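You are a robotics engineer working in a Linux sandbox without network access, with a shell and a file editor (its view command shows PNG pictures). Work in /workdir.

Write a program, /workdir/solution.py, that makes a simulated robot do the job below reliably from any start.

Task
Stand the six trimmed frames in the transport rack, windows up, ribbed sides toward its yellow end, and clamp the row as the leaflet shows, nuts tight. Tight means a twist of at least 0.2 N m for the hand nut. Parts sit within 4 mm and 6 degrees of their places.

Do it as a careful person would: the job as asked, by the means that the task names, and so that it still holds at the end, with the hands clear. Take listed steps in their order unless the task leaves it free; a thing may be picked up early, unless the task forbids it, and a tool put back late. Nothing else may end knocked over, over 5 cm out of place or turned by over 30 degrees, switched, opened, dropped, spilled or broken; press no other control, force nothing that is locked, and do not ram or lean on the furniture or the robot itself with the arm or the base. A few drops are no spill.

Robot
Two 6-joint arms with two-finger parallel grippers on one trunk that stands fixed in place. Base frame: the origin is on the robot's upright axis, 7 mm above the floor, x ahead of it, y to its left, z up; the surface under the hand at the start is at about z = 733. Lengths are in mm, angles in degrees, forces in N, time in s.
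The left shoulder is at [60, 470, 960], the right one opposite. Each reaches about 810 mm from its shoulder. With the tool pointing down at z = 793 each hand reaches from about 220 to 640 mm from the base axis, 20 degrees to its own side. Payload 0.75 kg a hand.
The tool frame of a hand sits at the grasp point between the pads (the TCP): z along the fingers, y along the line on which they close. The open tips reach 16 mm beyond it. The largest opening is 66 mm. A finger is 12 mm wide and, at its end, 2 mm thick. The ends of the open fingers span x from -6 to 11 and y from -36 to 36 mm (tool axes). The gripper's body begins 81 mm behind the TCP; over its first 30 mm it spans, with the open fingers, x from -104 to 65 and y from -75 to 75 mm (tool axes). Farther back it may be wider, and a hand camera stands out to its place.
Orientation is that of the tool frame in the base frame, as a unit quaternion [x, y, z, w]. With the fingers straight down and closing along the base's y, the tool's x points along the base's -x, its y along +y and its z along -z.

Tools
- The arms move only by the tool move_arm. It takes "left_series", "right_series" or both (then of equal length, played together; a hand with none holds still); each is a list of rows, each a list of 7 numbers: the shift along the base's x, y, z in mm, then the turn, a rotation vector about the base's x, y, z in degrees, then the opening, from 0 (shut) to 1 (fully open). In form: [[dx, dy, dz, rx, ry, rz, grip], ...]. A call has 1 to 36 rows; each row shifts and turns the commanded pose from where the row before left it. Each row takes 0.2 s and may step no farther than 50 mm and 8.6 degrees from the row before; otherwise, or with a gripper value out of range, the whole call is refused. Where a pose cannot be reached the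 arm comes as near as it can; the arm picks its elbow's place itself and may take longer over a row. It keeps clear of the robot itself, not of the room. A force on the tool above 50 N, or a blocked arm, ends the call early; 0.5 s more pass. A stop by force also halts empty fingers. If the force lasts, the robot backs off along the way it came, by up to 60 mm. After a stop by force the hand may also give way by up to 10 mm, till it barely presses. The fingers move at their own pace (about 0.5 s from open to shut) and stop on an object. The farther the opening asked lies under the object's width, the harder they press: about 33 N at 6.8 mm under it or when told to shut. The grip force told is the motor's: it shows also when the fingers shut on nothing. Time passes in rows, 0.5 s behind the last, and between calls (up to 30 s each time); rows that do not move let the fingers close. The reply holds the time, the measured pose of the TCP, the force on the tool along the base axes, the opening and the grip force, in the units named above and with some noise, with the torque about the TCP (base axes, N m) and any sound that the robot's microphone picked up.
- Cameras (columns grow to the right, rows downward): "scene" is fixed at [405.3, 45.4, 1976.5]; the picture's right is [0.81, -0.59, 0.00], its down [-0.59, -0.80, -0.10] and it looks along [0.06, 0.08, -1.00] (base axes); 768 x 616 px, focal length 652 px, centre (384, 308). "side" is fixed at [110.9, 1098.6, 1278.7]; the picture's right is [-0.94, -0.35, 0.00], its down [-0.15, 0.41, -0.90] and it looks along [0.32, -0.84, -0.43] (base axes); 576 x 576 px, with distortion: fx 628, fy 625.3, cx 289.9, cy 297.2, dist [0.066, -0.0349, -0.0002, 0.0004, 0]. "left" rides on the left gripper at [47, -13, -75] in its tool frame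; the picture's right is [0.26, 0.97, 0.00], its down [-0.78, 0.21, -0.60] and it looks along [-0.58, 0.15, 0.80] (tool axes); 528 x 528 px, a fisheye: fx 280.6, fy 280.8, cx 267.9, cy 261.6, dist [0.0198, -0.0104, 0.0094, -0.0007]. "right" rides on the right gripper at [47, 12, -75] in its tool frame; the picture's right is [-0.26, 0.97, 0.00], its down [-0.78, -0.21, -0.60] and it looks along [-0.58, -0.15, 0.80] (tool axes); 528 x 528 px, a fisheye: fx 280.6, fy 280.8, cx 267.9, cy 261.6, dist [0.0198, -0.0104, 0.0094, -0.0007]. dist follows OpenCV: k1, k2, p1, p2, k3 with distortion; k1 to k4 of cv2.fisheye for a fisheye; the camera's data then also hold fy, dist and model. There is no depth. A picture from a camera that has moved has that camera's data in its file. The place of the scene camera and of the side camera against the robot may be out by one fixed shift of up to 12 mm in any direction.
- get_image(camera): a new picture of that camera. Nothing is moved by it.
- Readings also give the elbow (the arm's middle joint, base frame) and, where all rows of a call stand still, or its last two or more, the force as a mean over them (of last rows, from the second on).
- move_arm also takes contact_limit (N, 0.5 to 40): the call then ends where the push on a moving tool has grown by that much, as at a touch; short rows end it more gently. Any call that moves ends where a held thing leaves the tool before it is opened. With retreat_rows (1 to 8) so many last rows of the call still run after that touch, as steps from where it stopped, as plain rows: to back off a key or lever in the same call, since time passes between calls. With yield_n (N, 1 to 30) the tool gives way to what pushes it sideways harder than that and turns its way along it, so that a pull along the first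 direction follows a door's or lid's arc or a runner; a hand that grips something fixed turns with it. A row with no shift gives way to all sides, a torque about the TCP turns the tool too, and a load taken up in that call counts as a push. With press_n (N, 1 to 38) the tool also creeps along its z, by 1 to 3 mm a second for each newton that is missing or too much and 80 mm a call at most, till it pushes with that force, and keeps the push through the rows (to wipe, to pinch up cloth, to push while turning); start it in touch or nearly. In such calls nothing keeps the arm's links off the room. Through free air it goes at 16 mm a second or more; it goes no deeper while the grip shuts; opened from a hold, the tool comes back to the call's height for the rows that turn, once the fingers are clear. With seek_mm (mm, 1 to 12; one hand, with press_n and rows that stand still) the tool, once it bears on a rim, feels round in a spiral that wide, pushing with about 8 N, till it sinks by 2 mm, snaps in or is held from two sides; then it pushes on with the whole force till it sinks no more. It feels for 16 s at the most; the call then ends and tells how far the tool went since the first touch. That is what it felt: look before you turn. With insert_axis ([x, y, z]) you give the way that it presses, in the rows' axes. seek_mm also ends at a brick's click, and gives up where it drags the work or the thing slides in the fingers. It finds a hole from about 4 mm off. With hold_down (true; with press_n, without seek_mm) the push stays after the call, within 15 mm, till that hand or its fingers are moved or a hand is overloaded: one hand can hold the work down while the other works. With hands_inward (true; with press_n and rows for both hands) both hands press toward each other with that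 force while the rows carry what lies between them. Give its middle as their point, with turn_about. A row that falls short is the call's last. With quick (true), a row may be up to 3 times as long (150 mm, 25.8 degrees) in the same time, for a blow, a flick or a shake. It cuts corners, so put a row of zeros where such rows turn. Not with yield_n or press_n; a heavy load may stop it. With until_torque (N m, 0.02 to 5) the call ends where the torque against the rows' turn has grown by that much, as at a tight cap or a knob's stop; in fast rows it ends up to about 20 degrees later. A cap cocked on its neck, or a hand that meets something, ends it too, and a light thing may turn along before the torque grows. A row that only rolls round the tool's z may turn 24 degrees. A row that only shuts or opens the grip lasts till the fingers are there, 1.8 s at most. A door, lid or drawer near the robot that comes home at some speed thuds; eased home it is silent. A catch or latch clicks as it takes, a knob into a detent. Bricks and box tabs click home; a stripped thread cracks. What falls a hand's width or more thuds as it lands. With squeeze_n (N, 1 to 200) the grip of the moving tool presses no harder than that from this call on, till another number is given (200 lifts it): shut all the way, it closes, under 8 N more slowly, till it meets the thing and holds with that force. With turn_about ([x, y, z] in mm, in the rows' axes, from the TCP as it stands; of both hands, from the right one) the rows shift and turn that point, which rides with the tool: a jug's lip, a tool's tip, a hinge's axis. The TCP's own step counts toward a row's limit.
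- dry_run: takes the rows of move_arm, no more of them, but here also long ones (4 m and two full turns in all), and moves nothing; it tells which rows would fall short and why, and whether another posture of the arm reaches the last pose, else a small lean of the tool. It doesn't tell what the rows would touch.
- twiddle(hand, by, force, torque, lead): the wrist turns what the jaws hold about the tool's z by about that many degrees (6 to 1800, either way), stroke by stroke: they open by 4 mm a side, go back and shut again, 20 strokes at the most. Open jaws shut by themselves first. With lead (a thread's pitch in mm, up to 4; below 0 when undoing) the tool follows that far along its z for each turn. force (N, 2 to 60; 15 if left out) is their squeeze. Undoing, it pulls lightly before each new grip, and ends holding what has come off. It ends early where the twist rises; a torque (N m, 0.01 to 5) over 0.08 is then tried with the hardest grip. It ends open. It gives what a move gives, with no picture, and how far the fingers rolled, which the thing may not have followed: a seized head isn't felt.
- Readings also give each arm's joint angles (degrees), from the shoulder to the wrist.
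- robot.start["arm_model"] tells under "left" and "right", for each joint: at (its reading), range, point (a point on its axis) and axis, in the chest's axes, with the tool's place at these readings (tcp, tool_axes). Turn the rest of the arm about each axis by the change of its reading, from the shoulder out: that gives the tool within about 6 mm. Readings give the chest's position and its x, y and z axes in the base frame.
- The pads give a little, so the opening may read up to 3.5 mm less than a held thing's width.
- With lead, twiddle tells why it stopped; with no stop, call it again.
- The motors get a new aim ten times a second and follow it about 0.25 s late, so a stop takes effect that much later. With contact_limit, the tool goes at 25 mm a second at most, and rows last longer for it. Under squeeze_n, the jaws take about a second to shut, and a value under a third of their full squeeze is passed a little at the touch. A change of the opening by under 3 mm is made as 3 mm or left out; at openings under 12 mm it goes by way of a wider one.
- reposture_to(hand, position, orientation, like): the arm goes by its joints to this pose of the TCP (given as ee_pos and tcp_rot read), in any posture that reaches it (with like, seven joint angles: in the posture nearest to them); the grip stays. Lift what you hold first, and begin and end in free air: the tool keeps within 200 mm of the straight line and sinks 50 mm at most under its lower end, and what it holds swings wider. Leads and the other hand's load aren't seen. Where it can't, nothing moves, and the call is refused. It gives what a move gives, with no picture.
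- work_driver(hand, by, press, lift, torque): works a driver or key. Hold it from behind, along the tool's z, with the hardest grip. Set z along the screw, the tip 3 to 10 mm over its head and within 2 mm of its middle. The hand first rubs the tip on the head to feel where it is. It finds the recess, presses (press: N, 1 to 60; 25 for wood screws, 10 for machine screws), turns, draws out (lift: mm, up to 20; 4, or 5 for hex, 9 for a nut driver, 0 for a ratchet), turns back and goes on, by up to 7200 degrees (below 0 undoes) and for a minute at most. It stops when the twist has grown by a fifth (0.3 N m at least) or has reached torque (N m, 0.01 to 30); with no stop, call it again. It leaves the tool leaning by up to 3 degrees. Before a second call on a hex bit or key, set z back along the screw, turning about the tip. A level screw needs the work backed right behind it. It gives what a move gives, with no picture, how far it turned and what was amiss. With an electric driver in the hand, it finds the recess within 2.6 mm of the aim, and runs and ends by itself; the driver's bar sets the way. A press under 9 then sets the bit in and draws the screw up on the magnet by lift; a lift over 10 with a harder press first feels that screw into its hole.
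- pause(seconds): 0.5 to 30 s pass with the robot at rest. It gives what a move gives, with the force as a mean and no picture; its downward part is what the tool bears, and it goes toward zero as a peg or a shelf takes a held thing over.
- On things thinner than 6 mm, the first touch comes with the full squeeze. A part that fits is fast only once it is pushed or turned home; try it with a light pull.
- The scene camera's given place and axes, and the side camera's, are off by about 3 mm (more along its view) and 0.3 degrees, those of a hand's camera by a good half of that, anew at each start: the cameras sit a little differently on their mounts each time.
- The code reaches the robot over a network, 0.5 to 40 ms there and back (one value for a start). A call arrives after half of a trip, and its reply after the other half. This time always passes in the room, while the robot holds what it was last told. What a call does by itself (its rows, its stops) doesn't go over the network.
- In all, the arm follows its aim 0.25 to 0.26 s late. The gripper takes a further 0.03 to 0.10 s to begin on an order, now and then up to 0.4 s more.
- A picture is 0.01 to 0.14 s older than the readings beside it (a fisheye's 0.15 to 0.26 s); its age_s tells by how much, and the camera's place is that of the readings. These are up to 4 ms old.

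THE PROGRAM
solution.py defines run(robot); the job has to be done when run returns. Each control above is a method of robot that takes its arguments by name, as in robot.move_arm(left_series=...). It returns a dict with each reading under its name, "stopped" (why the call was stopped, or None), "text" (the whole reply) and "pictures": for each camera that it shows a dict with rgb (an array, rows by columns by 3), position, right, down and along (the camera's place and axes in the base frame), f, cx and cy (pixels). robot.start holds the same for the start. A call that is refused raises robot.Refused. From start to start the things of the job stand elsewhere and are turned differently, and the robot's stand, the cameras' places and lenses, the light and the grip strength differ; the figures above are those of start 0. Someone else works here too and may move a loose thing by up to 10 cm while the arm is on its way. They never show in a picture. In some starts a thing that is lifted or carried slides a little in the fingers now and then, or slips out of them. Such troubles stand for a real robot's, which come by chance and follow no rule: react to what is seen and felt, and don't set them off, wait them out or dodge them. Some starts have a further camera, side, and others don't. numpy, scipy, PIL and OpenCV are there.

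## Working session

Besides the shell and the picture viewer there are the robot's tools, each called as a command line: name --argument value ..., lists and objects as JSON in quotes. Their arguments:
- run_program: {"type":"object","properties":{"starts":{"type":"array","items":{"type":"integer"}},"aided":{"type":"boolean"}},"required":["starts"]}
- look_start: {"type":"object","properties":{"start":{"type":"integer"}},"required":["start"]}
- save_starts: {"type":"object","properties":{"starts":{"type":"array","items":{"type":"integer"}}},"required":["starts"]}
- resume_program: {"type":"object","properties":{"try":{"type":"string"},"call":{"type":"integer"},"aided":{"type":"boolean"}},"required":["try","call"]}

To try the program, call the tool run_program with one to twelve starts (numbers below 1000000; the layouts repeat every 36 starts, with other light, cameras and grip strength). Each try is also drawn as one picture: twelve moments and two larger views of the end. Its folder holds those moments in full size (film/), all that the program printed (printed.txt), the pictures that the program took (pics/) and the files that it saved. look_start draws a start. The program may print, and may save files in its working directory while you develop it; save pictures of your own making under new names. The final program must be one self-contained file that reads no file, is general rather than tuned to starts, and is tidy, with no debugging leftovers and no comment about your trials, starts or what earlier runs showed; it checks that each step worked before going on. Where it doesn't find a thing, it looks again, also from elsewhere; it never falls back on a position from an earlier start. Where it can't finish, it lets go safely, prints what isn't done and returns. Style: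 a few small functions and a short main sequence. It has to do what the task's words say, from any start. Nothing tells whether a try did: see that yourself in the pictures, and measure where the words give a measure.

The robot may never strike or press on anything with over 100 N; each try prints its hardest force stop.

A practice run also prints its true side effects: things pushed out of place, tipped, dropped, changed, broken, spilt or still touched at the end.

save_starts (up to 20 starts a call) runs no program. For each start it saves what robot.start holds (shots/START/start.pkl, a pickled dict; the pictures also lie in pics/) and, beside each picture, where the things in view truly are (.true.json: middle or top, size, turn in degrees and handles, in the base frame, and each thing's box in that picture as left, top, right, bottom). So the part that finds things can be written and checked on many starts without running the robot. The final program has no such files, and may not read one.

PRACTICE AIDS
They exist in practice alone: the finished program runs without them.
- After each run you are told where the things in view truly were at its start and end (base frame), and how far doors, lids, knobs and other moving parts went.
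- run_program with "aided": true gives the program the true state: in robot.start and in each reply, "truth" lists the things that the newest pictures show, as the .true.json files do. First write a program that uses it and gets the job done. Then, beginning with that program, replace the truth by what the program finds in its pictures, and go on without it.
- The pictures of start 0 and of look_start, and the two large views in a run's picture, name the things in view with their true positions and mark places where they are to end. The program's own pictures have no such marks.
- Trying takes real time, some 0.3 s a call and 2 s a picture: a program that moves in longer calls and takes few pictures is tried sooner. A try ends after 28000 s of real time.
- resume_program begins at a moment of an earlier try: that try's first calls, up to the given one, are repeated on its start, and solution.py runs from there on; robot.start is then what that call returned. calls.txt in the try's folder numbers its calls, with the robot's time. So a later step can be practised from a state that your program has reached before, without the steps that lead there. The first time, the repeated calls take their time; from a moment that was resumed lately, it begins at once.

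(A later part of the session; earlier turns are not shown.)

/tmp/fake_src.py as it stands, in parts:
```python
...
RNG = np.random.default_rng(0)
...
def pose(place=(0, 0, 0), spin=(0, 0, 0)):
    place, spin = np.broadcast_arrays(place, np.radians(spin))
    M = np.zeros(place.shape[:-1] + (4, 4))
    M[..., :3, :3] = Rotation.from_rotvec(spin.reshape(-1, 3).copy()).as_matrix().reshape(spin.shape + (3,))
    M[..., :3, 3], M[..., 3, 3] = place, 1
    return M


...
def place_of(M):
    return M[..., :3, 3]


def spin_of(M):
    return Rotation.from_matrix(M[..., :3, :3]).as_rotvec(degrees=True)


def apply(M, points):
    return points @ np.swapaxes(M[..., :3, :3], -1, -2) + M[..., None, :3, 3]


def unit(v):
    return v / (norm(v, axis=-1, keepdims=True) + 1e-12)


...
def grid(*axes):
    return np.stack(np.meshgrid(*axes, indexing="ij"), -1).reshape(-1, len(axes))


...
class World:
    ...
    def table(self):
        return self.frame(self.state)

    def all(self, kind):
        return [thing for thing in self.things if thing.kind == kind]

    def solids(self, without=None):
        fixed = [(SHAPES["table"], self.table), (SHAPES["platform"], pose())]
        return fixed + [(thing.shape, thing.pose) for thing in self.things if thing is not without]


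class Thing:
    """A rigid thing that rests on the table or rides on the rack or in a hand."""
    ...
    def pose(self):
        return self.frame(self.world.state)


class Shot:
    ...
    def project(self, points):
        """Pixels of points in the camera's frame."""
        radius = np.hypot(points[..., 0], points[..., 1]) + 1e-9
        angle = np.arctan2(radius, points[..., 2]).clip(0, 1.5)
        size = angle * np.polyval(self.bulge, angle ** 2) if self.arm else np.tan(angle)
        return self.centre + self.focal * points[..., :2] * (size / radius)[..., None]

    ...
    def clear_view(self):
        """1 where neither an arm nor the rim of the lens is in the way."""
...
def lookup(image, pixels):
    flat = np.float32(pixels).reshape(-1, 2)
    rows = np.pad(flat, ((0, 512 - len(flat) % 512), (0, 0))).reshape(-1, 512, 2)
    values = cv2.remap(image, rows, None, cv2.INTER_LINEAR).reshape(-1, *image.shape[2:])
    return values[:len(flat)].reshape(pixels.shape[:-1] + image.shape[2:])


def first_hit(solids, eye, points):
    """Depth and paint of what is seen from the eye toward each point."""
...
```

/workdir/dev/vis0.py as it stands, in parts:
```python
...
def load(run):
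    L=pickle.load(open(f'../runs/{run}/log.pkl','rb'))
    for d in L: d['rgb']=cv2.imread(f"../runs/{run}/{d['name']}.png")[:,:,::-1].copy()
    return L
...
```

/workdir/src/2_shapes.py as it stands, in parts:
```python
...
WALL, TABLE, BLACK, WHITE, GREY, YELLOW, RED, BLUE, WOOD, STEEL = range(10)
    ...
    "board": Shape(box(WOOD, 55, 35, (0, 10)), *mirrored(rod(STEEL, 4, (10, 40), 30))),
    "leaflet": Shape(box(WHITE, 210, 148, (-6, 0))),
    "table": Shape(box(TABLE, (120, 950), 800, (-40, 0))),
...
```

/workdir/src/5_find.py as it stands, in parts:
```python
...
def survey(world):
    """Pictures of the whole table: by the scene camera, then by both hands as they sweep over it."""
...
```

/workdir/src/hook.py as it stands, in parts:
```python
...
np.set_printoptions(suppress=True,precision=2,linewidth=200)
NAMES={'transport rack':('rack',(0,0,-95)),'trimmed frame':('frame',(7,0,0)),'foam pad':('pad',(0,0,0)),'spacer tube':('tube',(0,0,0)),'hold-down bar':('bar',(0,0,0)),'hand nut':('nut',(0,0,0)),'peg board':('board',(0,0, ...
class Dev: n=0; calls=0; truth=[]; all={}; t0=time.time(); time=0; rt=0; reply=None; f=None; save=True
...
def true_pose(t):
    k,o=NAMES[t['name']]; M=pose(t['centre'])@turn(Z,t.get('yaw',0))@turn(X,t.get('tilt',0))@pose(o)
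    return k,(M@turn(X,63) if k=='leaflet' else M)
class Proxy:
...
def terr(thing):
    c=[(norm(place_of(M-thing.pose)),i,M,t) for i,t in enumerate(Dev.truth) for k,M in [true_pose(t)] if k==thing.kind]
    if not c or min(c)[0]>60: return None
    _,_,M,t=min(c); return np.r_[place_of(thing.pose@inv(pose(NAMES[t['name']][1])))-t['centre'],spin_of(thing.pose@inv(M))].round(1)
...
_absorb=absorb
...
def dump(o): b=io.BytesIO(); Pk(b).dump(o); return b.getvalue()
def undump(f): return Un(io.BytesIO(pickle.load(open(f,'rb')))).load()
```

View /workdir/dev/m.png

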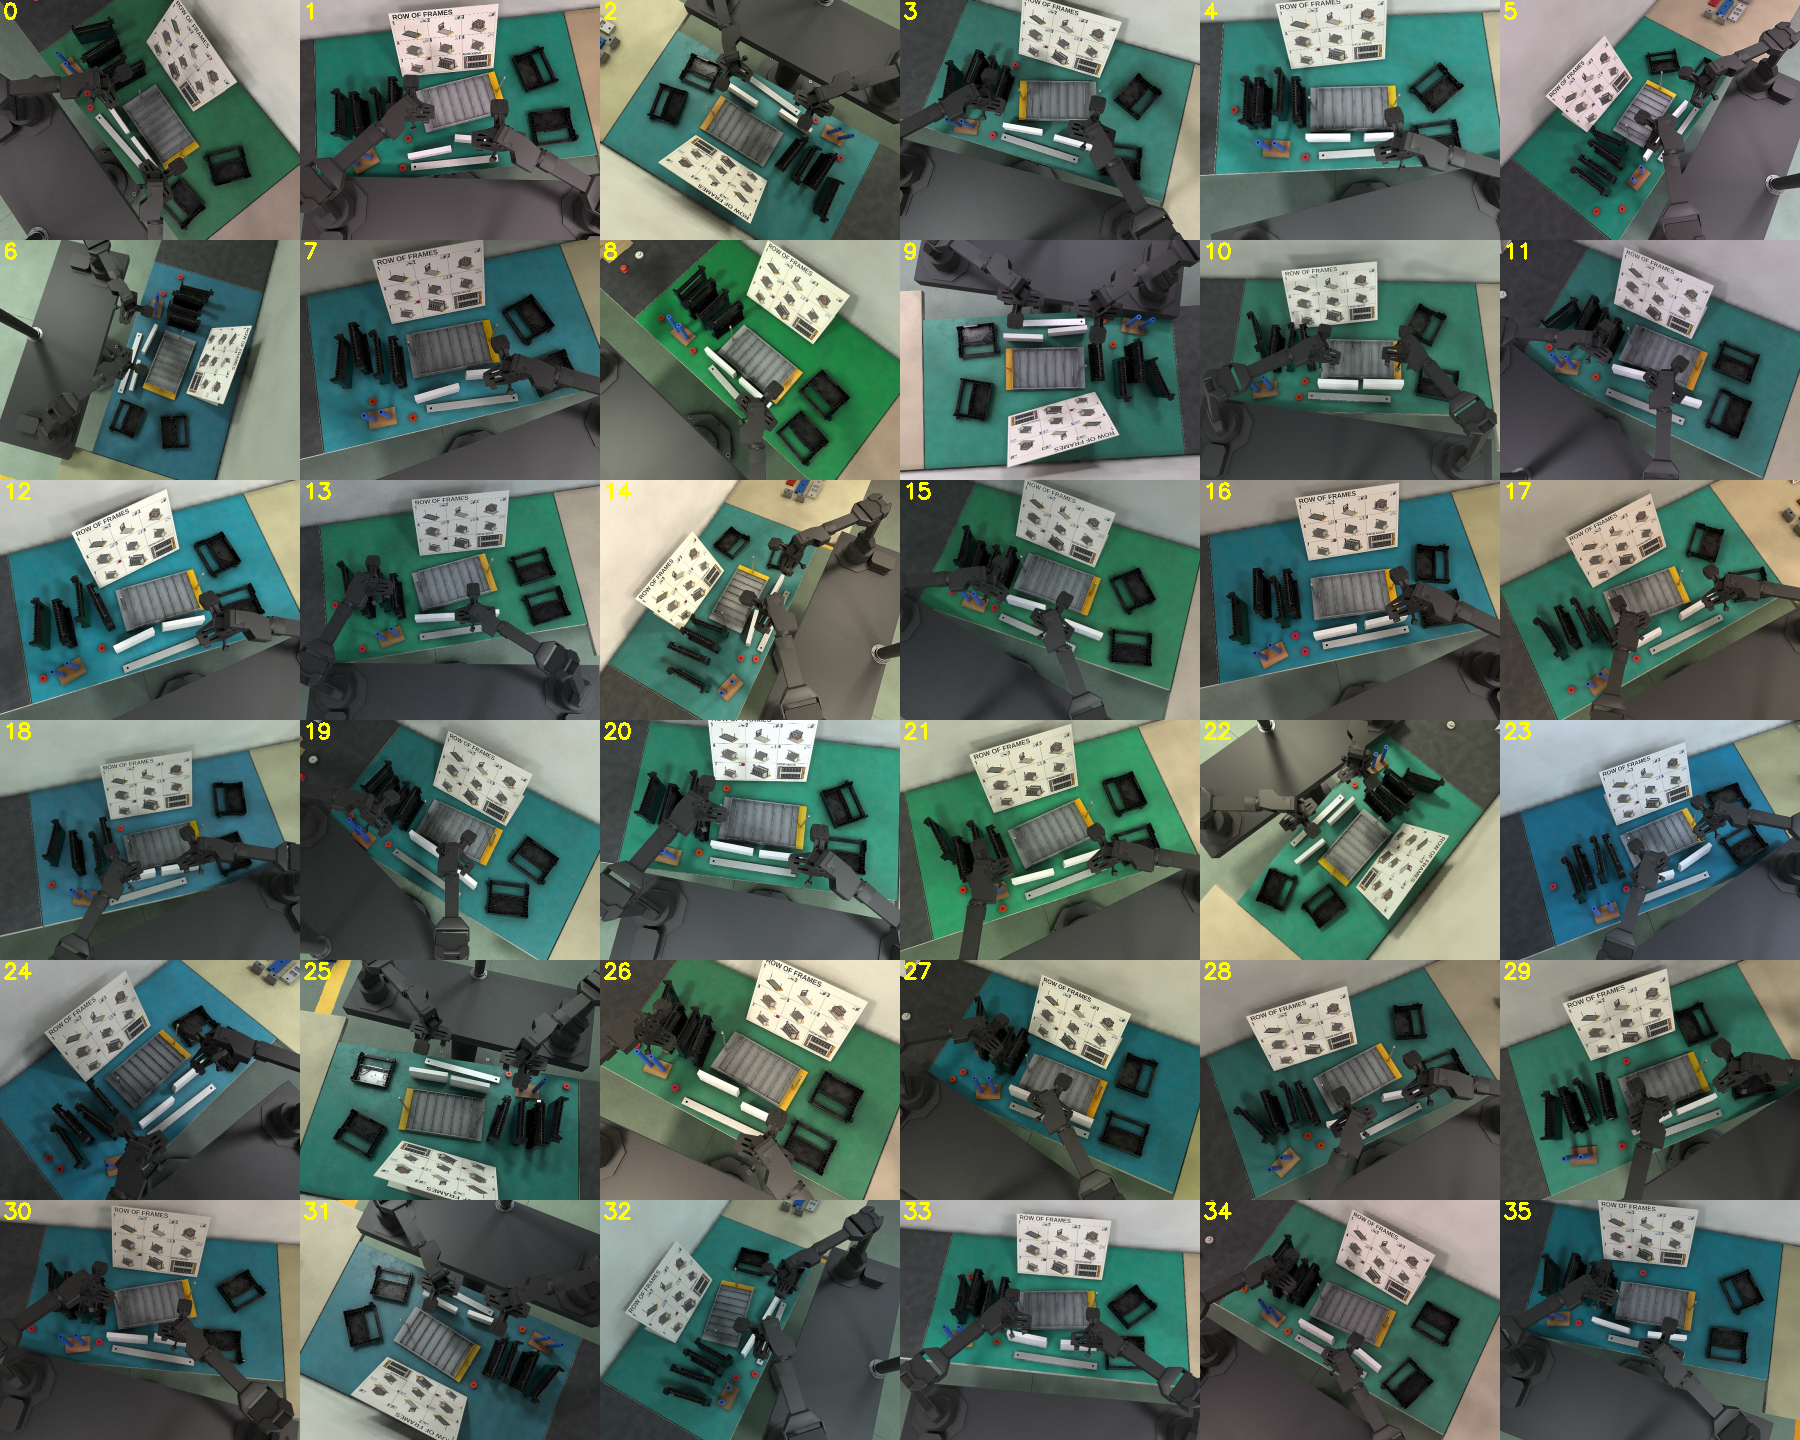

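run_program --starts '[6,8,13,18,23,25,27,31]' --aided true

```text
start 6: the program ran to its end; ended at 37 s after 34 calls; force stops 0; side effects: none; picture: runs/022_start6/film.png
truly, at the start (base frame, mm): transport rack middle [573.0, 42.0, 843.0], turned -97.0 degrees; trimmed frame middle [578.0, 286.0, 823.0], turned -2.0 degrees; trimmed frame middle [574.0, 346.0, 823.0], turned 175.0 degrees; trimmed frame middle [578.0, 415.0, 823.0], turned -4.0 degrees; trimmed frame middle [612.0, 478.0, 823.0], turned 180.0 degrees; trimmed frame middle [415.0, -326.0, 766.0], turned 83.0 degrees; trimmed frame middle [690.0, -316.0, 766.0], turned -72.0 degrees; foam pad middle [424.0, 148.0, 793.0], turned -11.0 degrees; spacer tube middle [406.0, 382.0, 836.0], turned -85.0 degrees; foam pad middle [398.0, -76.0, 793.0], turned 0.0 degrees; spacer tube middle [411.0, 322.0, 836.0], turned -85.0 degrees; hold-down bar middle [346.0, -7.0, 756.0], turned -93.0 degrees; hand nut middle [426.0, 453.0, 756.0], turned 133.0 degrees; hand nut middle [503.0, 585.0, 756.0], turned -81.0 degrees; peg board middle [409.0, 352.0, 768.0], turned -85.0 degrees
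truly, at the end (base frame, mm): transport rack middle [573.0, 42.0, 843.0], turned -97.0 degrees; trimmed frame middle [578.0, 286.0, 823.0], turned -2.0 degrees; trimmed frame middle [574.0, 346.0, 823.0], turned 175.0 degrees; trimmed frame middle [578.0, 415.0, 823.0], turned -4.0 degrees; trimmed frame middle [612.0, 478.0, 823.0], turned 180.0 degrees; trimmed frame middle [415.0, -326.0, 766.0], turned 83.0 degrees; trimmed frame middle [690.0, -316.0, 766.0], turned -72.0 degrees; foam pad middle [424.0, 148.0, 793.0], turned -11.0 degrees; spacer tube middle [406.0, 382.0, 836.0], turned -85.0 degrees; foam pad middle [398.0, -76.0, 793.0], turned 0.0 degrees; spacer tube middle [411.0, 322.0, 836.0], turned -85.0 degrees; hold-down bar middle [346.0, -7.0, 756.0], turned -93.0 degrees; hand nut middle [426.0, 453.0, 756.0], turned 133.0 degrees; hand nut middle [503.0, 585.0, 756.0], turned -81.0 degrees; peg board middle [409.0, 352.0, 768.0], turned -85.0 degrees; leaflet middle [830.0, 99.0, 881.0], turned -98.0 degrees

start 8: the program ran to its end; ended at 35 s after 34 calls; force stops 0; side effects: none; picture: runs/022_start8/film.png
truly, at the start (base frame, mm): transport rack middle [585.0, -24.0, 826.0], turned -90.0 degrees; trimmed frame middle [620.0, 214.0, 806.0], turned -8.0 degrees; trimmed frame middle [630.0, 298.0, 806.0], turned 179.0 degrees; trimmed frame middle [620.0, 377.0, 806.0], turned -1.0 degrees; trimmed frame middle [645.0, 464.0, 806.0], turned -179.0 degrees; trimmed frame middle [454.0, -392.0, 749.0], turned 82.0 degrees; trimmed frame middle [666.0, -350.0, 749.0], turned 83.0 degrees; foam pad middle [460.0, 102.0, 776.0], turned 0.0 degrees; spacer tube middle [445.0, 381.0, 820.0], turned -89.0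 degrees; foam pad middle [460.0, -108.0, 776.0], turned 0.0 degrees; spacer tube middle [446.0, 321.0, 820.0], turned -89.0 degrees; hold-down bar middle [397.0, -49.0, 739.0], turned -96.0 degrees; hand nut middle [417.0, 253.0, 739.0], turned -46.0 degrees; hand nut middle [433.0, 491.0, 739.0], turned -40.0 degrees; red knob middle [499.0, 851.0, 741.0], turned -90.0 degrees; white cog middle [609.0, 856.0, 741.0], turned -90.0 degrees
truly, at the end (base frame, mm): transport rack middle [585.0, -24.0, 826.0], turned -90.0 degrees; trimmed frame middle [620.0, 214.0, 806.0], turned -8.0 degrees; trimmed frame middle [630.0, 298.0, 806.0], turned 179.0 degrees; trimmed frame middle [620.0, 377.0, 806.0], turned -1.0 degrees; trimmed frame middle [645.0, 464.0, 806.0], turned -179.0 degrees; trimmed frame middle [454.0, -392.0, 749.0], turned 82.0 degrees; trimmed frame middle [666.0, -350.0, 749.0], turned 83.0 degrees; foam pad middle [460.0, 102.0, 776.0], turned 0.0 degrees; spacer tube middle [445.0, 381.0, 820.0], turned -89.0 degrees; foam pad middle [460.0, -108.0, 776.0], turned 0.0 degrees; spacer tube middle [446.0, 321.0, 820.0], turned -89.0 degrees; hold-down bar middle [397.0, -49.0, 739.0], turned -96.0 degrees; hand nut middle [417.0, 253.0, 739.0], turned -46.0 degrees; hand nut middle [433.0, 491.0, 739.0], turned -40.0 degrees; peg board middle [445.0, 351.0, 751.0], turned -89.0 degrees

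start 13: the program ran to its end; ended at 37 s after 34 calls; force stops 0; side effects: none; picture: runs/022_start13/film.png
truly, at the start (base frame, mm): transport rack middle [570.0, 7.0, 825.0], turned -73.0 degrees; trimmed frame middle [469.0, 261.0, 805.0], turned 9.0 degrees; trimmed frame middle [511.0, 337.0, 805.0], turned -166.0 degrees; trimmed frame middle [469.0, 399.0, 805.0], turned 8.0 degrees; trimmed frame middle [529.0, 495.0, 805.0], turned -166.0 degrees; trimmed frame middle [452.0, -420.0, 748.0], turned -73.0 degrees; trimmed frame middle [645.0, -365.0, 748.0], turned -72.0 degrees; foam pad middle [386.0, 94.0, 775.0], turned 4.0 degrees; spacer tube middle [290.0, 323.0, 818.0], turned -68.0 degrees; foam pad middle [403.0, -105.0, 775.0], turned 4.0 degrees; spacer tube middle [313.0, 268.0, 818.0], turned -68.0 degrees; hold-down bar middle [330.0, -20.0, 738.0], turned -81.0 degrees; hand nut middle [245.0, 420.0, 738.0], turned 81.0 degrees; hand nut middle [447.0, 562.0, 738.0], turned 163.0 degrees; peg board middle [302.0, 296.0, 750.0], turned -68.0 degrees
truly, at the end (base frame, mm): transport rack middle [570.0, 7.0, 825.0], turned -73.0 degrees; trimmed frame middle [469.0, 261.0, 805.0], turned 9.0 degrees; trimmed frame middle [511.0, 337.0, 805.0], turned -166.0 degrees; trimmed frame middle [469.0, 399.0, 805.0], turned 8.0 degrees; trimmed frame middle [529.0, 495.0, 805.0], turned -166.0 degrees; trimmed frame middle [452.0, -420.0, 748.0], turned -73.0 degrees; trimmed frame middle [645.0, -365.0, 748.0], turned -72.0 degrees; foam pad middle [386.0, 94.0, 775.0], turned 4.0 degrees; spacer tube middle [290.0, 323.0, 818.0], turned -68.0 degrees; foam pad middle [403.0, -105.0, 775.0], turned 4.0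 degrees; spacer tube middle [313.0, 268.0, 818.0], turned -68.0 degrees; hold-down bar middle [330.0, -20.0, 738.0], turned -81.0 degrees; hand nut middle [245.0, 420.0, 738.0], turned 81.0 degrees; hand nut middle [447.0, 562.0, 738.0], turned 163.0 degrees; peg board middle [302.0, 296.0, 750.0], turned -68.0 degrees

start 18: the program ran to its end; ended at 36 s after 34 calls; force stops 0; side effects: none; picture: runs/022_start18/film.png
truly, at the start (base frame, mm): transport rack middle [483.0, -93.0, 834.0], turned -101.0 degrees; trimmed frame middle [589.0, 147.0, 814.0], turned -9.0 degrees; trimmed frame middle [548.0, 222.0, 814.0], turned 169.0 degrees; trimmed frame middle [584.0, 302.0, 814.0], turned -14.0 degrees; trimmed frame middle [684.0, 380.0, 814.0], turned 149.0 degrees; trimmed frame middle [316.0, -364.0, 757.0], turned -5.0 degrees; trimmed frame middle [576.0, -501.0, 757.0], turned -22.0 degrees; foam pad middle [389.0, 92.0, 784.0], turned -12.0 degrees; spacer tube middle [413.0, 370.0, 827.0], turned -119.0 degrees; foam pad middle [343.0, -107.0, 784.0], turned -14.0 degrees; spacer tube middle [384.0, 317.0, 827.0], turned -119.0 degrees; hold-down bar middle [310.0, 68.0, 747.0], turned 83.0 degrees; hand nut middle [518.0, 465.0, 747.0], turned 174.0 degrees; hand nut middle [653.0, 68.0, 747.0], turned 145.0 degrees; peg board middle [398.0, 343.0, 759.0], turned -119.0 degrees
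truly, at the end (base frame, mm): transport rack middle [483.0, -93.0, 834.0], turned -101.0 degrees; trimmed frame middle [589.0, 147.0, 814.0], turned -9.0 degrees; trimmed frame middle [548.0, 222.0, 814.0], turned 169.0 degrees; trimmed frame middle [584.0, 302.0, 814.0], turned -14.0 degrees; trimmed frame middle [684.0, 380.0, 814.0], turned 149.0 degrees; trimmed frame middle [316.0, -364.0, 757.0], turned -5.0 degrees; trimmed frame middle [576.0, -501.0, 757.0], turned -22.0 degrees; foam pad middle [389.0, 92.0, 784.0], turned -12.0 degrees; spacer tube middle [413.0, 370.0, 827.0], turned -119.0 degrees; foam pad middle [343.0, -107.0, 784.0], turned -14.0 degrees; spacer tube middle [384.0, 317.0, 827.0], turned -119.0 degrees; hold-down bar middle [310.0, 68.0, 747.0], turned 83.0 degrees; hand nut middle [518.0, 465.0, 747.0], turned 174.0 degrees; hand nut middle [653.0, 68.0, 747.0], turned 145.0 degrees; peg board middle [398.0, 343.0, 759.0], turned -119.0 degrees

start 23: the program ran to its end; ended at 37 s after 34 calls; force stops 0; side effects: none; picture: runs/022_start23/film.png
truly, at the start (base frame, mm): transport rack middle [540.0, -116.0, 826.0], turned -99.0 degrees; trimmed frame middle [561.0, 137.0, 806.0], turned -10.0 degrees; trimmed frame middle [595.0, 203.0, 806.0], turned 160.0 degrees; trimmed frame middle [590.0, 275.0, 806.0], turned -13.0 degrees; trimmed frame middle [576.0, 344.0, 806.0], turned 169.0 degrees; trimmed frame middle [295.0, -419.0, 749.0], turned -94.0 degrees; trimmed frame middle [517.0, -514.0, 749.0], turned 76.0 degrees; foam pad middle [380.0, 38.0, 776.0], turned -17.0 degrees; spacer tube middle [392.0, 329.0, 819.0], turned -104.0 degrees; foam pad middle [364.0, -175.0, 776.0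], turned 1.0 degrees; spacer tube middle [377.0, 271.0, 819.0], turned -104.0 degrees; hold-down bar middle [310.0, -8.0, 739.0], turned -103.0 degrees; hand nut middle [622.0, 438.0, 739.0], turned -138.0 degrees; hand nut middle [424.0, 167.0, 739.0], turned -113.0 degrees; peg board middle [384.0, 300.0, 751.0], turned -104.0 degrees
truly, at the end (base frame, mm): transport rack middle [540.0, -116.0, 826.0], turned -99.0 degrees; trimmed frame middle [561.0, 137.0, 806.0], turned -10.0 degrees; trimmed frame middle [595.0, 203.0, 806.0], turned 160.0 degrees; trimmed frame middle [590.0, 275.0, 806.0], turned -13.0 degrees; trimmed frame middle [576.0, 344.0, 806.0], turned 169.0 degrees; trimmed frame middle [295.0, -419.0, 749.0], turned -94.0 degrees; trimmed frame middle [517.0, -514.0, 749.0], turned 76.0 degrees; foam pad middle [380.0, 38.0, 776.0], turned -17.0 degrees; spacer tube middle [392.0, 329.0, 819.0], turned -104.0 degrees; foam pad middle [364.0, -175.0, 776.0], turned 1.0 degrees; spacer tube middle [377.0, 271.0, 819.0], turned -104.0 degrees; hold-down bar middle [310.0, -8.0, 739.0], turned -103.0 degrees; hand nut middle [622.0, 438.0, 739.0], turned -138.0 degrees; hand nut middle [424.0, 167.0, 739.0], turned -113.0 degrees; peg board middle [384.0, 300.0, 751.0], turned -104.0 degrees

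start 25: the program ran to its end; ended at 37 s after 34 calls; force stops 0; side effects: none; picture: runs/022_start25/film.png
truly, at the start (base frame, mm): transport rack middle [545.0, 20.0, 840.0], turned -83.0 degrees; trimmed frame middle [519.0, 261.0, 820.0], turned -5.0 degrees; trimmed frame middle [511.0, 353.0, 820.0], turned -173.0 degrees; trimmed frame middle [502.0, 415.0, 820.0], turned 8.0 degrees; trimmed frame middle [467.0, 493.0, 820.0], turned 178.0 degrees; trimmed frame middle [430.0, -364.0, 763.0], turned 93.0 degrees; trimmed frame middle [727.0, -298.0, 763.0], turned -102.0 degrees; foam pad middle [388.0, 103.0, 790.0], turned 2.0 degrees; spacer tube middle [326.0, 400.0, 833.0], turned -81.0 degrees; foam pad middle [393.0, -89.0, 790.0], turned 6.0 degrees; spacer tube middle [336.0, 341.0, 833.0], turned -81.0 degrees; hold-down bar middle [316.0, 49.0, 753.0], turned -91.0 degrees; hand nut middle [274.0, 270.0, 753.0], turned 43.0 degrees; hand nut middle [261.0, 544.0, 753.0], turned -146.0 degrees; peg board middle [331.0, 370.0, 765.0], turned -81.0 degrees
truly, at the end (base frame, mm): transport rack middle [545.0, 20.0, 840.0], turned -83.0 degrees; trimmed frame middle [519.0, 261.0, 820.0], turned -5.0 degrees; trimmed frame middle [511.0, 353.0, 820.0], turned -173.0 degrees; trimmed frame middle [502.0, 415.0, 820.0], turned 8.0 degrees; trimmed frame middle [467.0, 493.0, 820.0], turned 178.0 degrees; trimmed frame middle [430.0, -364.0, 763.0], turned 93.0 degrees; trimmed frame middle [727.0, -298.0, 763.0], turned -102.0 degrees; foam pad middle [388.0, 103.0, 790.0], turned 2.0 degrees; spacer tube middle [326.0, 400.0, 833.0], turned -81.0 degrees; foam pad middle [393.0, -89.0, 790.0], turned 6.0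 degrees; spacer tube middle [336.0, 341.0, 833.0], turned -81.0 degrees; hold-down bar middle [316.0, 49.0, 753.0], turned -91.0 degrees; hand nut middle [274.0, 270.0, 753.0], turned 43.0 degrees; hand nut middle [261.0, 544.0, 753.0], turned -146.0 degrees; peg board middle [331.0, 370.0, 765.0], turned -81.0 degrees; leaflet middle [803.0, 91.0, 878.0], turned -90.0 degrees

start 27: the program ran to its end; ended at 36 s after 34 calls; force stops 0; side effects: none; picture: runs/022_start27/film.png
truly, at the start (base frame, mm): transport rack middle [489.0, 10.0, 832.0], turned -78.0 degrees; trimmed frame middle [478.0, 252.0, 813.0], turned 10.0 degrees; trimmed frame middle [461.0, 307.0, 813.0], turned -167.0 degrees; trimmed frame middle [464.0, 392.0, 813.0], turned 4.0 degrees; trimmed frame middle [512.0, 506.0, 813.0], turned -144.0 degrees; trimmed frame middle [457.0, -330.0, 756.0], turned -76.0 degrees; trimmed frame middle [735.0, -241.0, 756.0], turned -166.0 degrees; foam pad middle [346.0, 91.0, 783.0], turned 11.0 degrees; spacer tube middle [254.0, 290.0, 826.0], turned -55.0 degrees; foam pad middle [387.0, -115.0, 783.0], turned 11.0 degrees; spacer tube middle [288.0, 241.0, 826.0], turned -55.0 degrees; hold-down bar middle [320.0, -35.0, 746.0], turned -77.0 degrees; hand nut middle [278.0, 421.0, 746.0], turned 14.0 degrees; hand nut middle [222.0, 437.0, 746.0], turned 118.0 degrees; peg board middle [271.0, 266.0, 758.0], turned -55.0 degrees
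truly, at the end (base frame, mm): transport rack middle [489.0, 10.0, 832.0], turned -78.0 degrees; trimmed frame middle [478.0, 252.0, 813.0], turned 10.0 degrees; trimmed frame middle [461.0, 307.0, 813.0], turned -167.0 degrees; trimmed frame middle [464.0, 392.0, 813.0], turned 4.0 degrees; trimmed frame middle [512.0, 506.0, 813.0], turned -144.0 degrees; trimmed frame middle [457.0, -330.0, 756.0], turned -76.0 degrees; trimmed frame middle [735.0, -241.0, 756.0], turned -166.0 degrees; foam pad middle [346.0, 91.0, 783.0], turned 11.0 degrees; spacer tube middle [254.0, 290.0, 826.0], turned -55.0 degrees; foam pad middle [387.0, -115.0, 783.0], turned 11.0 degrees; spacer tube middle [288.0, 241.0, 826.0], turned -55.0 degrees; hold-down bar middle [320.0, -35.0, 746.0], turned -77.0 degrees; hand nut middle [278.0, 421.0, 746.0], turned 14.0 degrees; hand nut middle [222.0, 437.0, 746.0], turned 118.0 degrees; leaflet middle [747.0, 109.0, 870.0], turned -84.0 degrees; peg board middle [271.0, 266.0, 758.0], turned -55.0 degrees

start 31: the program ran to its end; ended at 37 s after 34 calls; force stops 0; side effects: none; picture: runs/022_start31/film.png
truly, at the start (base frame, mm): transport rack middle [530.0, -38.0, 833.0], turned 81.0 degrees; trimmed frame middle [483.0, 230.0, 813.0], turned 0.0 degrees; trimmed frame middle [481.0, 295.0, 813.0], turned -178.0 degrees; trimmed frame middle [484.0, 366.0, 813.0], turned -2.0 degrees; trimmed frame middle [513.0, 462.0, 813.0], turned 162.0 degrees; trimmed frame middle [351.0, -362.0, 756.0], turned 100.0 degrees; trimmed frame middle [583.0, -399.0, 756.0], turned 38.0 degrees; foam pad middle [339.0, 127.0, 783.0], turned 3.0 degrees; spacer tube middle [334.0, 451.0, 826.0], turned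 -96.0 degrees; foam pad middle [348.0, -98.0, 783.0], turned -5.0 degrees; spacer tube middle [328.0, 391.0, 826.0], turned -96.0 degrees; hold-down bar middle [276.0, -32.0, 746.0], turned -95.0 degrees; hand nut middle [306.0, 311.0, 746.0], turned -25.0 degrees; hand nut middle [638.0, 194.0, 746.0], turned -1.0 degrees; peg board middle [331.0, 421.0, 758.0], turned -96.0 degrees
truly, at the end (base frame, mm): transport rack middle [530.0, -38.0, 833.0], turned 81.0 degrees; trimmed frame middle [483.0, 230.0, 813.0], turned 0.0 degrees; trimmed frame middle [481.0, 295.0, 813.0], turned -178.0 degrees; trimmed frame middle [484.0, 366.0, 813.0], turned -2.0 degrees; trimmed frame middle [513.0, 462.0, 813.0], turned 162.0 degrees; trimmed frame middle [351.0, -362.0, 756.0], turned 100.0 degrees; trimmed frame middle [583.0, -399.0, 756.0], turned 38.0 degrees; foam pad middle [339.0, 127.0, 783.0], turned 3.0 degrees; spacer tube middle [334.0, 451.0, 826.0], turned -96.0 degrees; foam pad middle [348.0, -98.0, 783.0], turned -5.0 degrees; spacer tube middle [328.0, 391.0, 826.0], turned -96.0 degrees; hold-down bar middle [276.0, -32.0, 746.0], turned -95.0 degrees; hand nut middle [306.0, 311.0, 746.0], turned -25.0 degrees; hand nut middle [638.0, 194.0, 746.0], turned -1.0 degrees; peg board middle [331.0, 421.0, 758.0], turned -96.0 degrees; leaflet middle [786.0, -25.0, 871.0], turned -93.0 degrees
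```

```bash
cd /workdir; ls -la runs/02*/survey.pkl | wc -l; python3 - <<'E'
import json,glob
for f in glob.glob('/workdir/shots/0/pics/*scene.true.json'):
    for t in json.load(open(f))['things']:
        if t['name'] in('leaflet','peg board'): print(t)
E
cat dev/boxfit.py | head -30
```

```text
14
{'name': 'peg board', 'centre': [320.0, 561.0, 753.0], 'size': [110.0, 70.0, 40.0], 'yaw': -88.0, 'tilt': 0, 'foot_top_z': [733.0, 773.0], 'box': [154, 145, 215, 194]}
{'name': 'leaflet', 'centre': [782.0, 247.0, 866.0], 'size': [420.0, 193.0, 265.0], 'yaw': -93.0, 'tilt': 0, 'foot_top_z': [733.0, 998.0], 'box': [374, 0, 607, 286]}
from geo import *
np.set_printoptions(suppress=True,precision=1,linewidth=200)
names=['transport rack','trimmed frame','foam pad','hand nut','hold-down bar','spacer tube','peg board']
out={}
for s in range(36):
    S=pickle.load(open(f'../shots/{s}/start.pkl','rb'))
    line=f'{s:2d}'
    for cam in('left','right','scene'):
        c=S['pictures'][cam]; H,W=c['rgb'].shape[:2]
        th=[t for t in json.load(open(f'../shots/{s}/pics/000_{cam}.true.json'))['things'] if t['name'] in names and 'box' in t]
        C=camT(c); Tt=toolT(S,cam) if cam!='scene' else C
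        def pose(x): return T(rv(x[3:])@Tt[:3,:3],Tt[:3,3]+x[:3])@inv(Tt)@C
        def res(x):
            Ci=inv(pose(x)); r=[]
            for t in th:
                uv=proj(c,ap(Ci@thingT(t),CORN*t['size'])); b=np.r_[uv.min(0),uv.max(0)]; B=np.array(t['box'])
                ok=(B>1)&(B<np.array([W,H,W,H])-2); r+=list((b-B)[ok])
            return np.r_[r,x*1e-3]
        f=least_squares(res,np.zeros(6),loss='soft_l1')
        out[s,cam]=pose(f.x)
        line+=f' {cam[0]} {f.x} {np.median(abs(f.fun)):.1f}'
        if s<2 and cam!='scene': print((inv(Tt)@C)[:3].round(3).tolist(),c['f'],c['cx'],c['cy'],c['rgb'].shape)
    if s<18: print(line)
pickle.dump(out,open('boxposes.pkl','wb'))
```

```bash
cd /workdir/dev; cat > lib.py <<'E'
import sys,glob,json,pickle,os
os.environ['OPENBLAS_NUM_THREADS']='1'
src=''.join(open(f).read() for f in sorted(glob.glob('/workdir/src/[1-9]_*.py')))+open('/workdir/src/hook.py').read()
_f='/tmp/fake_src%d.py'%os.getpid(); open(_f,'w').write(src); exec(compile(src,_f,'exec'))
cv2.setNumThreads(1)
def log(*a): pass
Dev.save=False
def load(f):
    if isinstance(f,int): f=sorted(glob.glob(f'/workdir/runs/*_start{f}/survey.pkl'))[-1]
    w,shots,truth=undump(f)
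    for s in shots: s.rgb=np.float32(s.rgb)
    Dev.truth=truth
    return w,shots,truth
HAVE=sorted({int(f.split('start')[1].split('/')[0]) for f in glob.glob('/workdir/runs/*/survey.pkl')})
E
cat > t3.py <<'E'
exec(open('lib.py').read())
out={}
for st in HAVE:
    w,shots,truth=load(st); t0=time.time()
    P=[true_pose(t) for t in truth]; R=[M for k,M in P if k=='rack'][0]
    w.state[w.height]=R[2,3]-740
    rack=Thing(w,'rack',R,[10,10,0,0,0,2])
    order=sorted(shots,key=lambda s:norm((place_of(s.pose)-place_of(R))[:2])*bool(s.arm))
    f1=[_absorb(s,rack).get(rack,0) for s in order]; t1=time.time()-t0
    A=[s.pose for s in shots]; err=terr(rack)
    for k,M in P:
        if k!='rack': Thing(w,k,rack.pose@inv(R)@M,[2,2,0,0,0,1] if k!='leaflet' else [15,15,5,3,3,1])
    B={}
    for s in order: _absorb(s,rack,*w.all('leaflet')); B[s]=s.pose
    print(st,'%.0fs'%t1,err,''.join(str(min(9,int(10*f))) for f in f1),np.round([norm(place_of((a-B[s])@pose((0,-150,370)))) for a,s in zip(A,shots)]).astype(int))
    L=w.all('leaflet')
    if L:
        t=[t for t in truth if t['name']=='leaflet'][0]; D=inv(rack.pose@inv(R)@pose(t['centre'][:2]+[R[2,3]],t['yaw']*Z))@L[0].pose; print('   leaflet',place_of(D),spin_of(D))
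    out[st]=[B[s] for s in shots],[(t.kind,t.pose) for t in w.things],w.table
pickle.dump(out,open('calib.pkl','wb'))
E
python3 t3.py
```

```text
0 3s [ 2.8 -5.2  3.6  0.  -0.  -0.4] 989888887768758750080 [3 2 1 2 1 3 2 3 2 3 1 3 1 2 1 1 1 1 1 1 1]
   leaflet [  0.25 -22.62 133.8 ] [59.5  -0.47 -0.51]
1 4s [-3.5  2.   2.6 -0.   0.   0.3] 989999988877800008060 [2 2 3 2 2 2 3 4 1 4 2 4 3 1 2 3 2 1 2 4 1]
   leaflet [ -0.41 -24.23 134.1 ] [59.49 -0.11 -0.44]
2 3s [ 1.6 -1.   0.9 -0.  -0.  -0.7] 999987887778970677050 [3 3 1 1 1 1 1 3 1 4 1 2 2 2 1 1 1 2 1 2 2]
   leaflet [ -2.83 -23.78 133.31] [59.8  -0.13  0.44]
3 3s [ 5.4 -4.  -0.4  0.   0.  -0.4] 999989887780507097051 [4 1 0 2 1 1 2 1 1 1 1 1 1 1 1 1 1 1 1 1 2]
   leaflet [ -0.21 -23.42 133.81] [59.27  0.27 -0.18]
4 3s [-1.4  2.   1.1  0.  -0.   0.7] 888988874776950772852 [3 2 1 3 1 2 1 3 2 4 2 4 1 1 1 1 1 1 1 2 2]
   leaflet [  1.12 -24.85 133.63] [60.03  0.18  0.23]
5 3s [ 8.8  0.5  2.1  0.  -0.   0. ] 899999988589779078060 [4 2 1 2 1 2 1 3 1 3 1 3 1 1 1 1 1 1 1 2 2]
   leaflet [  0.62 -23.64 133.89] [59.71 -0.11  0.01]
6 3s [-1.5  6.5  5.4 -0.   0.   1.2] 999897988773870574996 [2 3 3 3 3 4 3 4 3 4 3 3 4 3 4 2 3 1 3 2 3]
   leaflet [  1.08 -23.31 133.42] [59.76 -0.14 -0.01]
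8 4s [-0.3  1.3  1.8  0.  -0.   0.5] 787386765666050506760 [2 3 1 1 1 0 1 2 2 3 1 3 3 2 3 2 2 3 1 2 3]Traceback (most recent call last):
  File "/workdir/dev/t3.py", line 7, in <module>
    rack=Thing(w,'rack',R,[10,10,0,0,0,2])
  File "/tmp/fake_src3852.py", line 440, in __init__
    self.put(M, world, sigma)
    ~~~~~~~~^^^^^^^^^^^^^^^^^
  File "/tmp/fake_src3852.py", line 445, in put
    self.freedom, self.depends_on = np.sign(sigma), np.r_[self.error, carrier.depends_on]
                                                                      ^^^^^^^^^^^^^^^^^^
AttributeError: 'World' object has no attribute 'depends_on'
```

```bash
cd /workdir; rm runs/0[01]*/survey.pkl; cd dev; sed -i 's/(0,-28,0))/(0,-23.7,0.7))/; s/turn(X,63)/turn(X,60)/' ../src/hook.py; sed -i 's/box(WHITE, 210, 148, (-6, 0))/box(WHITE, 210, 148, (-10, 0))/' ../src/2_shapes.py; python3 t3.py | tail -14
cat > t4.py <<'E'
exec(open('lib.py').read())
C=pickle.load(open('calib.pkl','rb')); rows=[]
names='WALL TABLE BLACK WHITE GREY YELLOW RED BLUE WOOD STEEL'.split()
for st in (0,8,13,18,23,27):
    w,shots,truth=load(st); poses,things,table=C[st]; w.state[w.height]=table[2,3]-740
    for k,M in things: Thing(w,k,M,[1,1,0,0,0,1])
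    sol=w.solids(); acc={}
    for s,Pc in zip(shots,poses):
        mask=s.clear_view()
        for t in w.things+[None]:
            pts=apply(t.pose,t.shape.points*.9) if t else apply(w.all('rack')[0].pose,RNG.uniform((-450,-200,0),(450,200,0),(500,3)))
            d,paint=first_hit(sol,place_of(Pc),pts); px=s.project(apply(inv(Pc),pts)); ok=(lookup(mask,px)>0)&(abs(d-norm(pts-place_of(Pc),axis=1))<12)
            for p in set(paint[ok]): acc.setdefault((s.arm.name if s.arm else 'scene',(t.kind[:3] if t else '')+names[p]),[]).append(lookup(s.rgb,px)[ok&(paint==p)])
    for cam in('scene','left','right'):
        print(st,cam[0],' '.join('%s %s'%(k,'/'.join(str(int(v)) for v in np.median(np.vstack(acc[cam,k]),0))+('(%d-%d)'%tuple(np.percentile(np.vstack(acc[cam,k]).max(1),[10,90])) if k in('TABLE','fraBLACK') else '')) for k in 'TABLE fraBLACK padWHITE barWHITE racGREY racYELLOW nutRED tubBLUE boaWOOD leaWHITE'.split() if (cam,k) in acc))
E
python3 t4.py
```

```text
   leaflet [  1.38 -24.38 133.83] [60.32 -0.17 -0.  ]
8 3s [-0.3  1.3  1.8  0.  -0.   0.5] 787386765666050506760 [2 3 1 1 1 0 1 2 2 3 1 3 3 2 3 2 2 3 1 2 3]
13 4s [ 4.8 -6.9  6.2  0.  -0.  -0.6] 888998887897700097708 [5 2 2 4 3 3 3 4 1 4 2 4 1 1 1 4 1 1 2 3 0]
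   leaflet [  1.44 -24.16 133.72] [59.82  0.51 -0.17]
18 3s [-2.5  7.6  0.7  0.   0.   1.1] 789895741873437370050 [4 5 1 4 1 3 2 2 2 3 2 3 2 3 1 5 1 2 1 2 2]
   leaflet [ -1.48 -23.88 135.55] [60.2  -1.23 -0.6 ]
23 3s [7.  1.8 7.7 0.  0.  0. ] 999897888787777470050 [2 3 3 3 1 2 1 4 1 4 2 4 1 2 2 2 3 2 2 4 2]
   leaflet [ -3.21 -24.22 134.14] [59.91  0.13  0.3 ]
25 3s [ 5.4  7.8  1.6  0.  -0.   1. ] 889999687787080007870 [4 2 1 1 2 2 1 2 1 3 2 3 1 1 1 1 1 1 1 2 1]
   leaflet [ -0.52 -25.39 133.61] [60.61 -0.54 -0.41]
27 3s [ 1.6  8.   1.4 -0.  -0.   0.5] 778977585587600206060 [4 3 6 2 7 2 7 3 5 3 5 3 4 4 3 1 6 2 6 3 6]
   leaflet [ -1.97 -25.84 135.95] [59.86  0.77  0.55]
31 3s [ 4.1  4.5  4.1 -0.  -0.   0.4] 998988888789660978243 [2 2 1 2 2 2 1 3 2 2 3 2 2 3 3 2 3 2 3 2 3]
   leaflet [ -1.76 -23.56 134.23] [60.36 -0.54 -0.31]
0 s TABLE 40/81/58(34-98) fraBLACK 10/15/14(2-36) padWHITE 207/199/198 barWHITE 176/172/170 racGREY 87/86/88 racYELLOW 162/125/25 nutRED 130/36/39 tubBLUE 34/57/94 boaWOOD 116/86/57 leaWHITE 197/187/179
0 l TABLE 45/85/61(45-110) fraBLACK 10/16/14(2-41) padWHITE 130/123/111 barWHITE 245/234/224 racGREY 95/91/89 racYELLOW 138/109/27 nutRED 159/54/47 tubBLUE 38/55/78 boaWOOD 135/100/62 leaWHITE 190/177/160
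0 r TABLE 42/75/58(44-89) fraBLACK 13/14/13(2-32) padWHITE 93/91/88 barWHITE 142/138/136 racGREY 77/75/76 racYELLOW 140/114/25 nutRED 85/37/34 boaWOOD 50/50/33 leaWHITE 170/161/155
8 s TABLE 34/119/65(75-134) fraBLACK 15/20/17(3-40) padWHITE 208/219/199 barWHITE 190/198/176 racGREY 121/127/118 racYELLOW 201/153/54 nutRED 143/52/34 tubBLUE 46/78/145 boaWOOD 137/103/74
8 l TABLE 41/113/67(73-138) fraBLACK 13/22/18(5-45) padWHITE 216/210/197 barWHITE 212/209/191 racGREY 123/119/113 racYELLOW 126/104/67 nutRED 148/62/41 tubBLUE 50/70/110 boaWOOD 122/87/66
8 r TABLE 45/114/74(75-133) fraBLACK 17/19/18(4-45) padWHITE 213/212/212 barWHITE 197/196/191 racGREY 122/122/123 racYELLOW 205/155/71 nutRED 106/62/49 tubBLUE 42/71/127 boaWOOD 122/93/77
13 s TABLE 38/99/78(66-125) fraBLACK 10/17/18(3-37) padWHITE 173/183/195 barWHITE 137/145/149 racGREY 96/103/109 racYELLOW 180/142/48 nutRED 108/32/35 tubBLUE 44/68/118 boaWOOD 93/77/50 leaWHITE 172/176/176
13 l TABLE 56/123/101(76-153) fraBLACK 9/17/17(4-43) padWHITE 187/210/218 barWHITE 215/233/244 racGREY 102/116/121 racYELLOW 93/93/71 nutRED 135/58/58 tubBLUE 33/54/80 boaWOOD 119/109/83 leaWHITE 179/194/194
13 r TABLE 56/123/92(86-149) fraBLACK 17/20/18(4-44) padWHITE 195/210/202 barWHITE 151/163/153 racGREY 113/122/117 racYELLOW 206/169/69 tubBLUE 34/58/94 boaWOOD 114/100/63 leaWHITE 189/196/180
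18 s TABLE 46/91/104(67-125) fraBLACK 8/15/14(2-29) padWHITE 158/169/166 barWHITE 139/149/143 racGREY 77/85/85 racYELLOW 141/125/0 nutRED 121/48/41 tubBLUE 38/67/111 boaWOOD 90/72/45 leaWHITE 171/178/167
18 l TABLE 74/103/98(30-161) fraBLACK 26/30/26(5-117) padWHITE 111/154/151 barWHITE 100/130/103 racGREY 103/105/96 racYELLOW 99/111/95 nutRED 62/111/113 tubBLUE 87/111/103 boaWOOD 84/101/93 leaWHITE 175/167/149
18 r TABLE 64/106/118(72-145) fraBLACK 11/13/12(3-37) padWHITE 123/119/110 barWHITE 210/206/197 racGREY 89/87/85 racYELLOW 159/127/4 nutRED 125/51/43 tubBLUE 32/58/90 boaWOOD 90/71/45 leaWHITE 187/176/162
23 s TABLE 32/93/118(77-143) fraBLACK 16/21/24(3-49) padWHITE 183/197/215 barWHITE 159/172/184 racGREY 108/118/131 racYELLOW 187/156/62 nutRED 115/51/68 tubBLUE 63/85/150 boaWOOD 104/79/64 leaWHITE 200/210/219
23 l TABLE 46/111/126(78-157) fraBLACK 15/23/23(6-51) padWHITE 205/206/206 barWHITE 248/248/246 racGREY 126/128/129 racYELLOW 110/98/78 nutRED 192/69/84 tubBLUE 59/82/124 boaWOOD 145/106/80 leaWHITE 227/220/210
23 r TABLE 40/107/117(71-149) fraBLACK 18/20/20(4-53) padWHITE 152/154/145 barWHITE 231/230/225 racGREY 121/122/121 racYELLOW 215/159/53 nutRED 178/57/79 tubBLUE 38/70/112 boaWOOD 118/86/67 leaWHITE 206/199/185
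27 s TABLE 28/80/84(58-105) fraBLACK 12/17/14(1-36) padWHITE 154/153/140 barWHITE 124/127/113 racGREY 93/94/86 racYELLOW 167/113/13 nutRED 99/38/19 tubBLUE 37/58/96 boaWOOD 99/69/39 leaWHITE 213/211/184
27 l TABLE 40/90/85(57-114) fraBLACK 9/14/11(3-34) padWHITE 126/121/100 barWHITE 205/211/193 racGREY 101/101/88 racYELLOW 94/81/46 nutRED 137/65/44 tubBLUE 29/42/58 boaWOOD 114/87/58 leaWHITE 207/203/169
27 r TABLE 37/97/96(61-119) fraBLACK 16/18/16(3-41) padWHITE 165/163/153 barWHITE 142/146/134 racGREY 100/100/93 racYELLOW 187/126/25 nutRED 149/66/53 tubBLUE 39/63/100 boaWOOD 114/81/55 leaWHITE 222/219/197
```

```bash
cd /workdir/dev; cat > t5.py <<'E'
exec(open('lib.py').read())
C=pickle.load(open('calib.pkl','rb')); rows=[]
PRO=np.array([(999,0,999),(45,100,90),(13,17,16),(190,190,185),(100,100,98),(170,130,30),(140,50,45),(40,62,105),(115,83,55),(0,0,0)],float)
def F(c): return np.concatenate([6*unit(c+8),np.log(norm(c,axis=-1,keepdims=True)+20)],-1)
def labels(s):
    rgb=cv2.GaussianBlur(s.rgb,(0,0),.7); c=rgb[::4,::4].reshape(-1,3); t=np.median(c[(c[:,0]<.65*c[:,1])&(c[:,1]>45)],0)
    P=PRO.copy(); P[1]=t; P[9]=t*.5
    l=cKDTree(F(P)).query(F(rgb))[1]; l[l==9]=1
    return np.where(s.clear_view(),l,0)
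out=[];lab=[]
for st in (0,4,8,13,23,27):
    w,shots,truth=load(st); poses,things,table=C[st]; w.state[w.height]=table[2,3]-740; t0=time.time()
    xs,ys,zs=np.arange(150,950,4),np.arange(-700,750,4),np.array([8,40,80,140])
    cells=grid(xs,ys,zs); votes=np.zeros((len(cells),9))
    for i,(s,Pc) in enumerate(zip(shots,poses)):
        l=labels(s); u,v=np.int32(s.project(apply(inv(Pc)@table,cells)).round()).T
        votes[np.arange(len(cells)),l[v.clip(0,l.shape[0]-1),u.clip(0,l.shape[1]-1)]]+=1
        if i==11: lab.append(cv2.resize(np.uint8(np.vstack([[255,0,255],[0,160,60],PRO[2:]])[l][:,:,::-1]),(363,363)))
    sh=(votes/(votes[:,1:].sum(1,keepdims=True)+1)).reshape(len(xs),len(ys),len(zs),9)
    im=sh[...,2:]@np.array([(255,0,255),(255,255,255),(110,110,110),(255,255,0),(255,0,0),(0,0,255),(200,120,0)]); c=np.minimum(1,5*sh[...,1:2]); im=im*(1-c)+c*(0,60,0)
    out.append(np.hstack([im[::-1,::-1,k,::-1] for k in range(4)])); print(time.time()-t0)
a=np.uint8(np.vstack(out)); b=np.vstack(lab[3:]); cv2.imwrite('m.png',np.hstack([a,np.pad(b,((0,len(a)-len(b)),(0,0),(0,0)))]))
E
python3 t5.py
```

```text
1.7434606552124023
1.6407310962677002
1.5239534378051758
1.539111614227295
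1.567458152770996
1.4995791912078857
```

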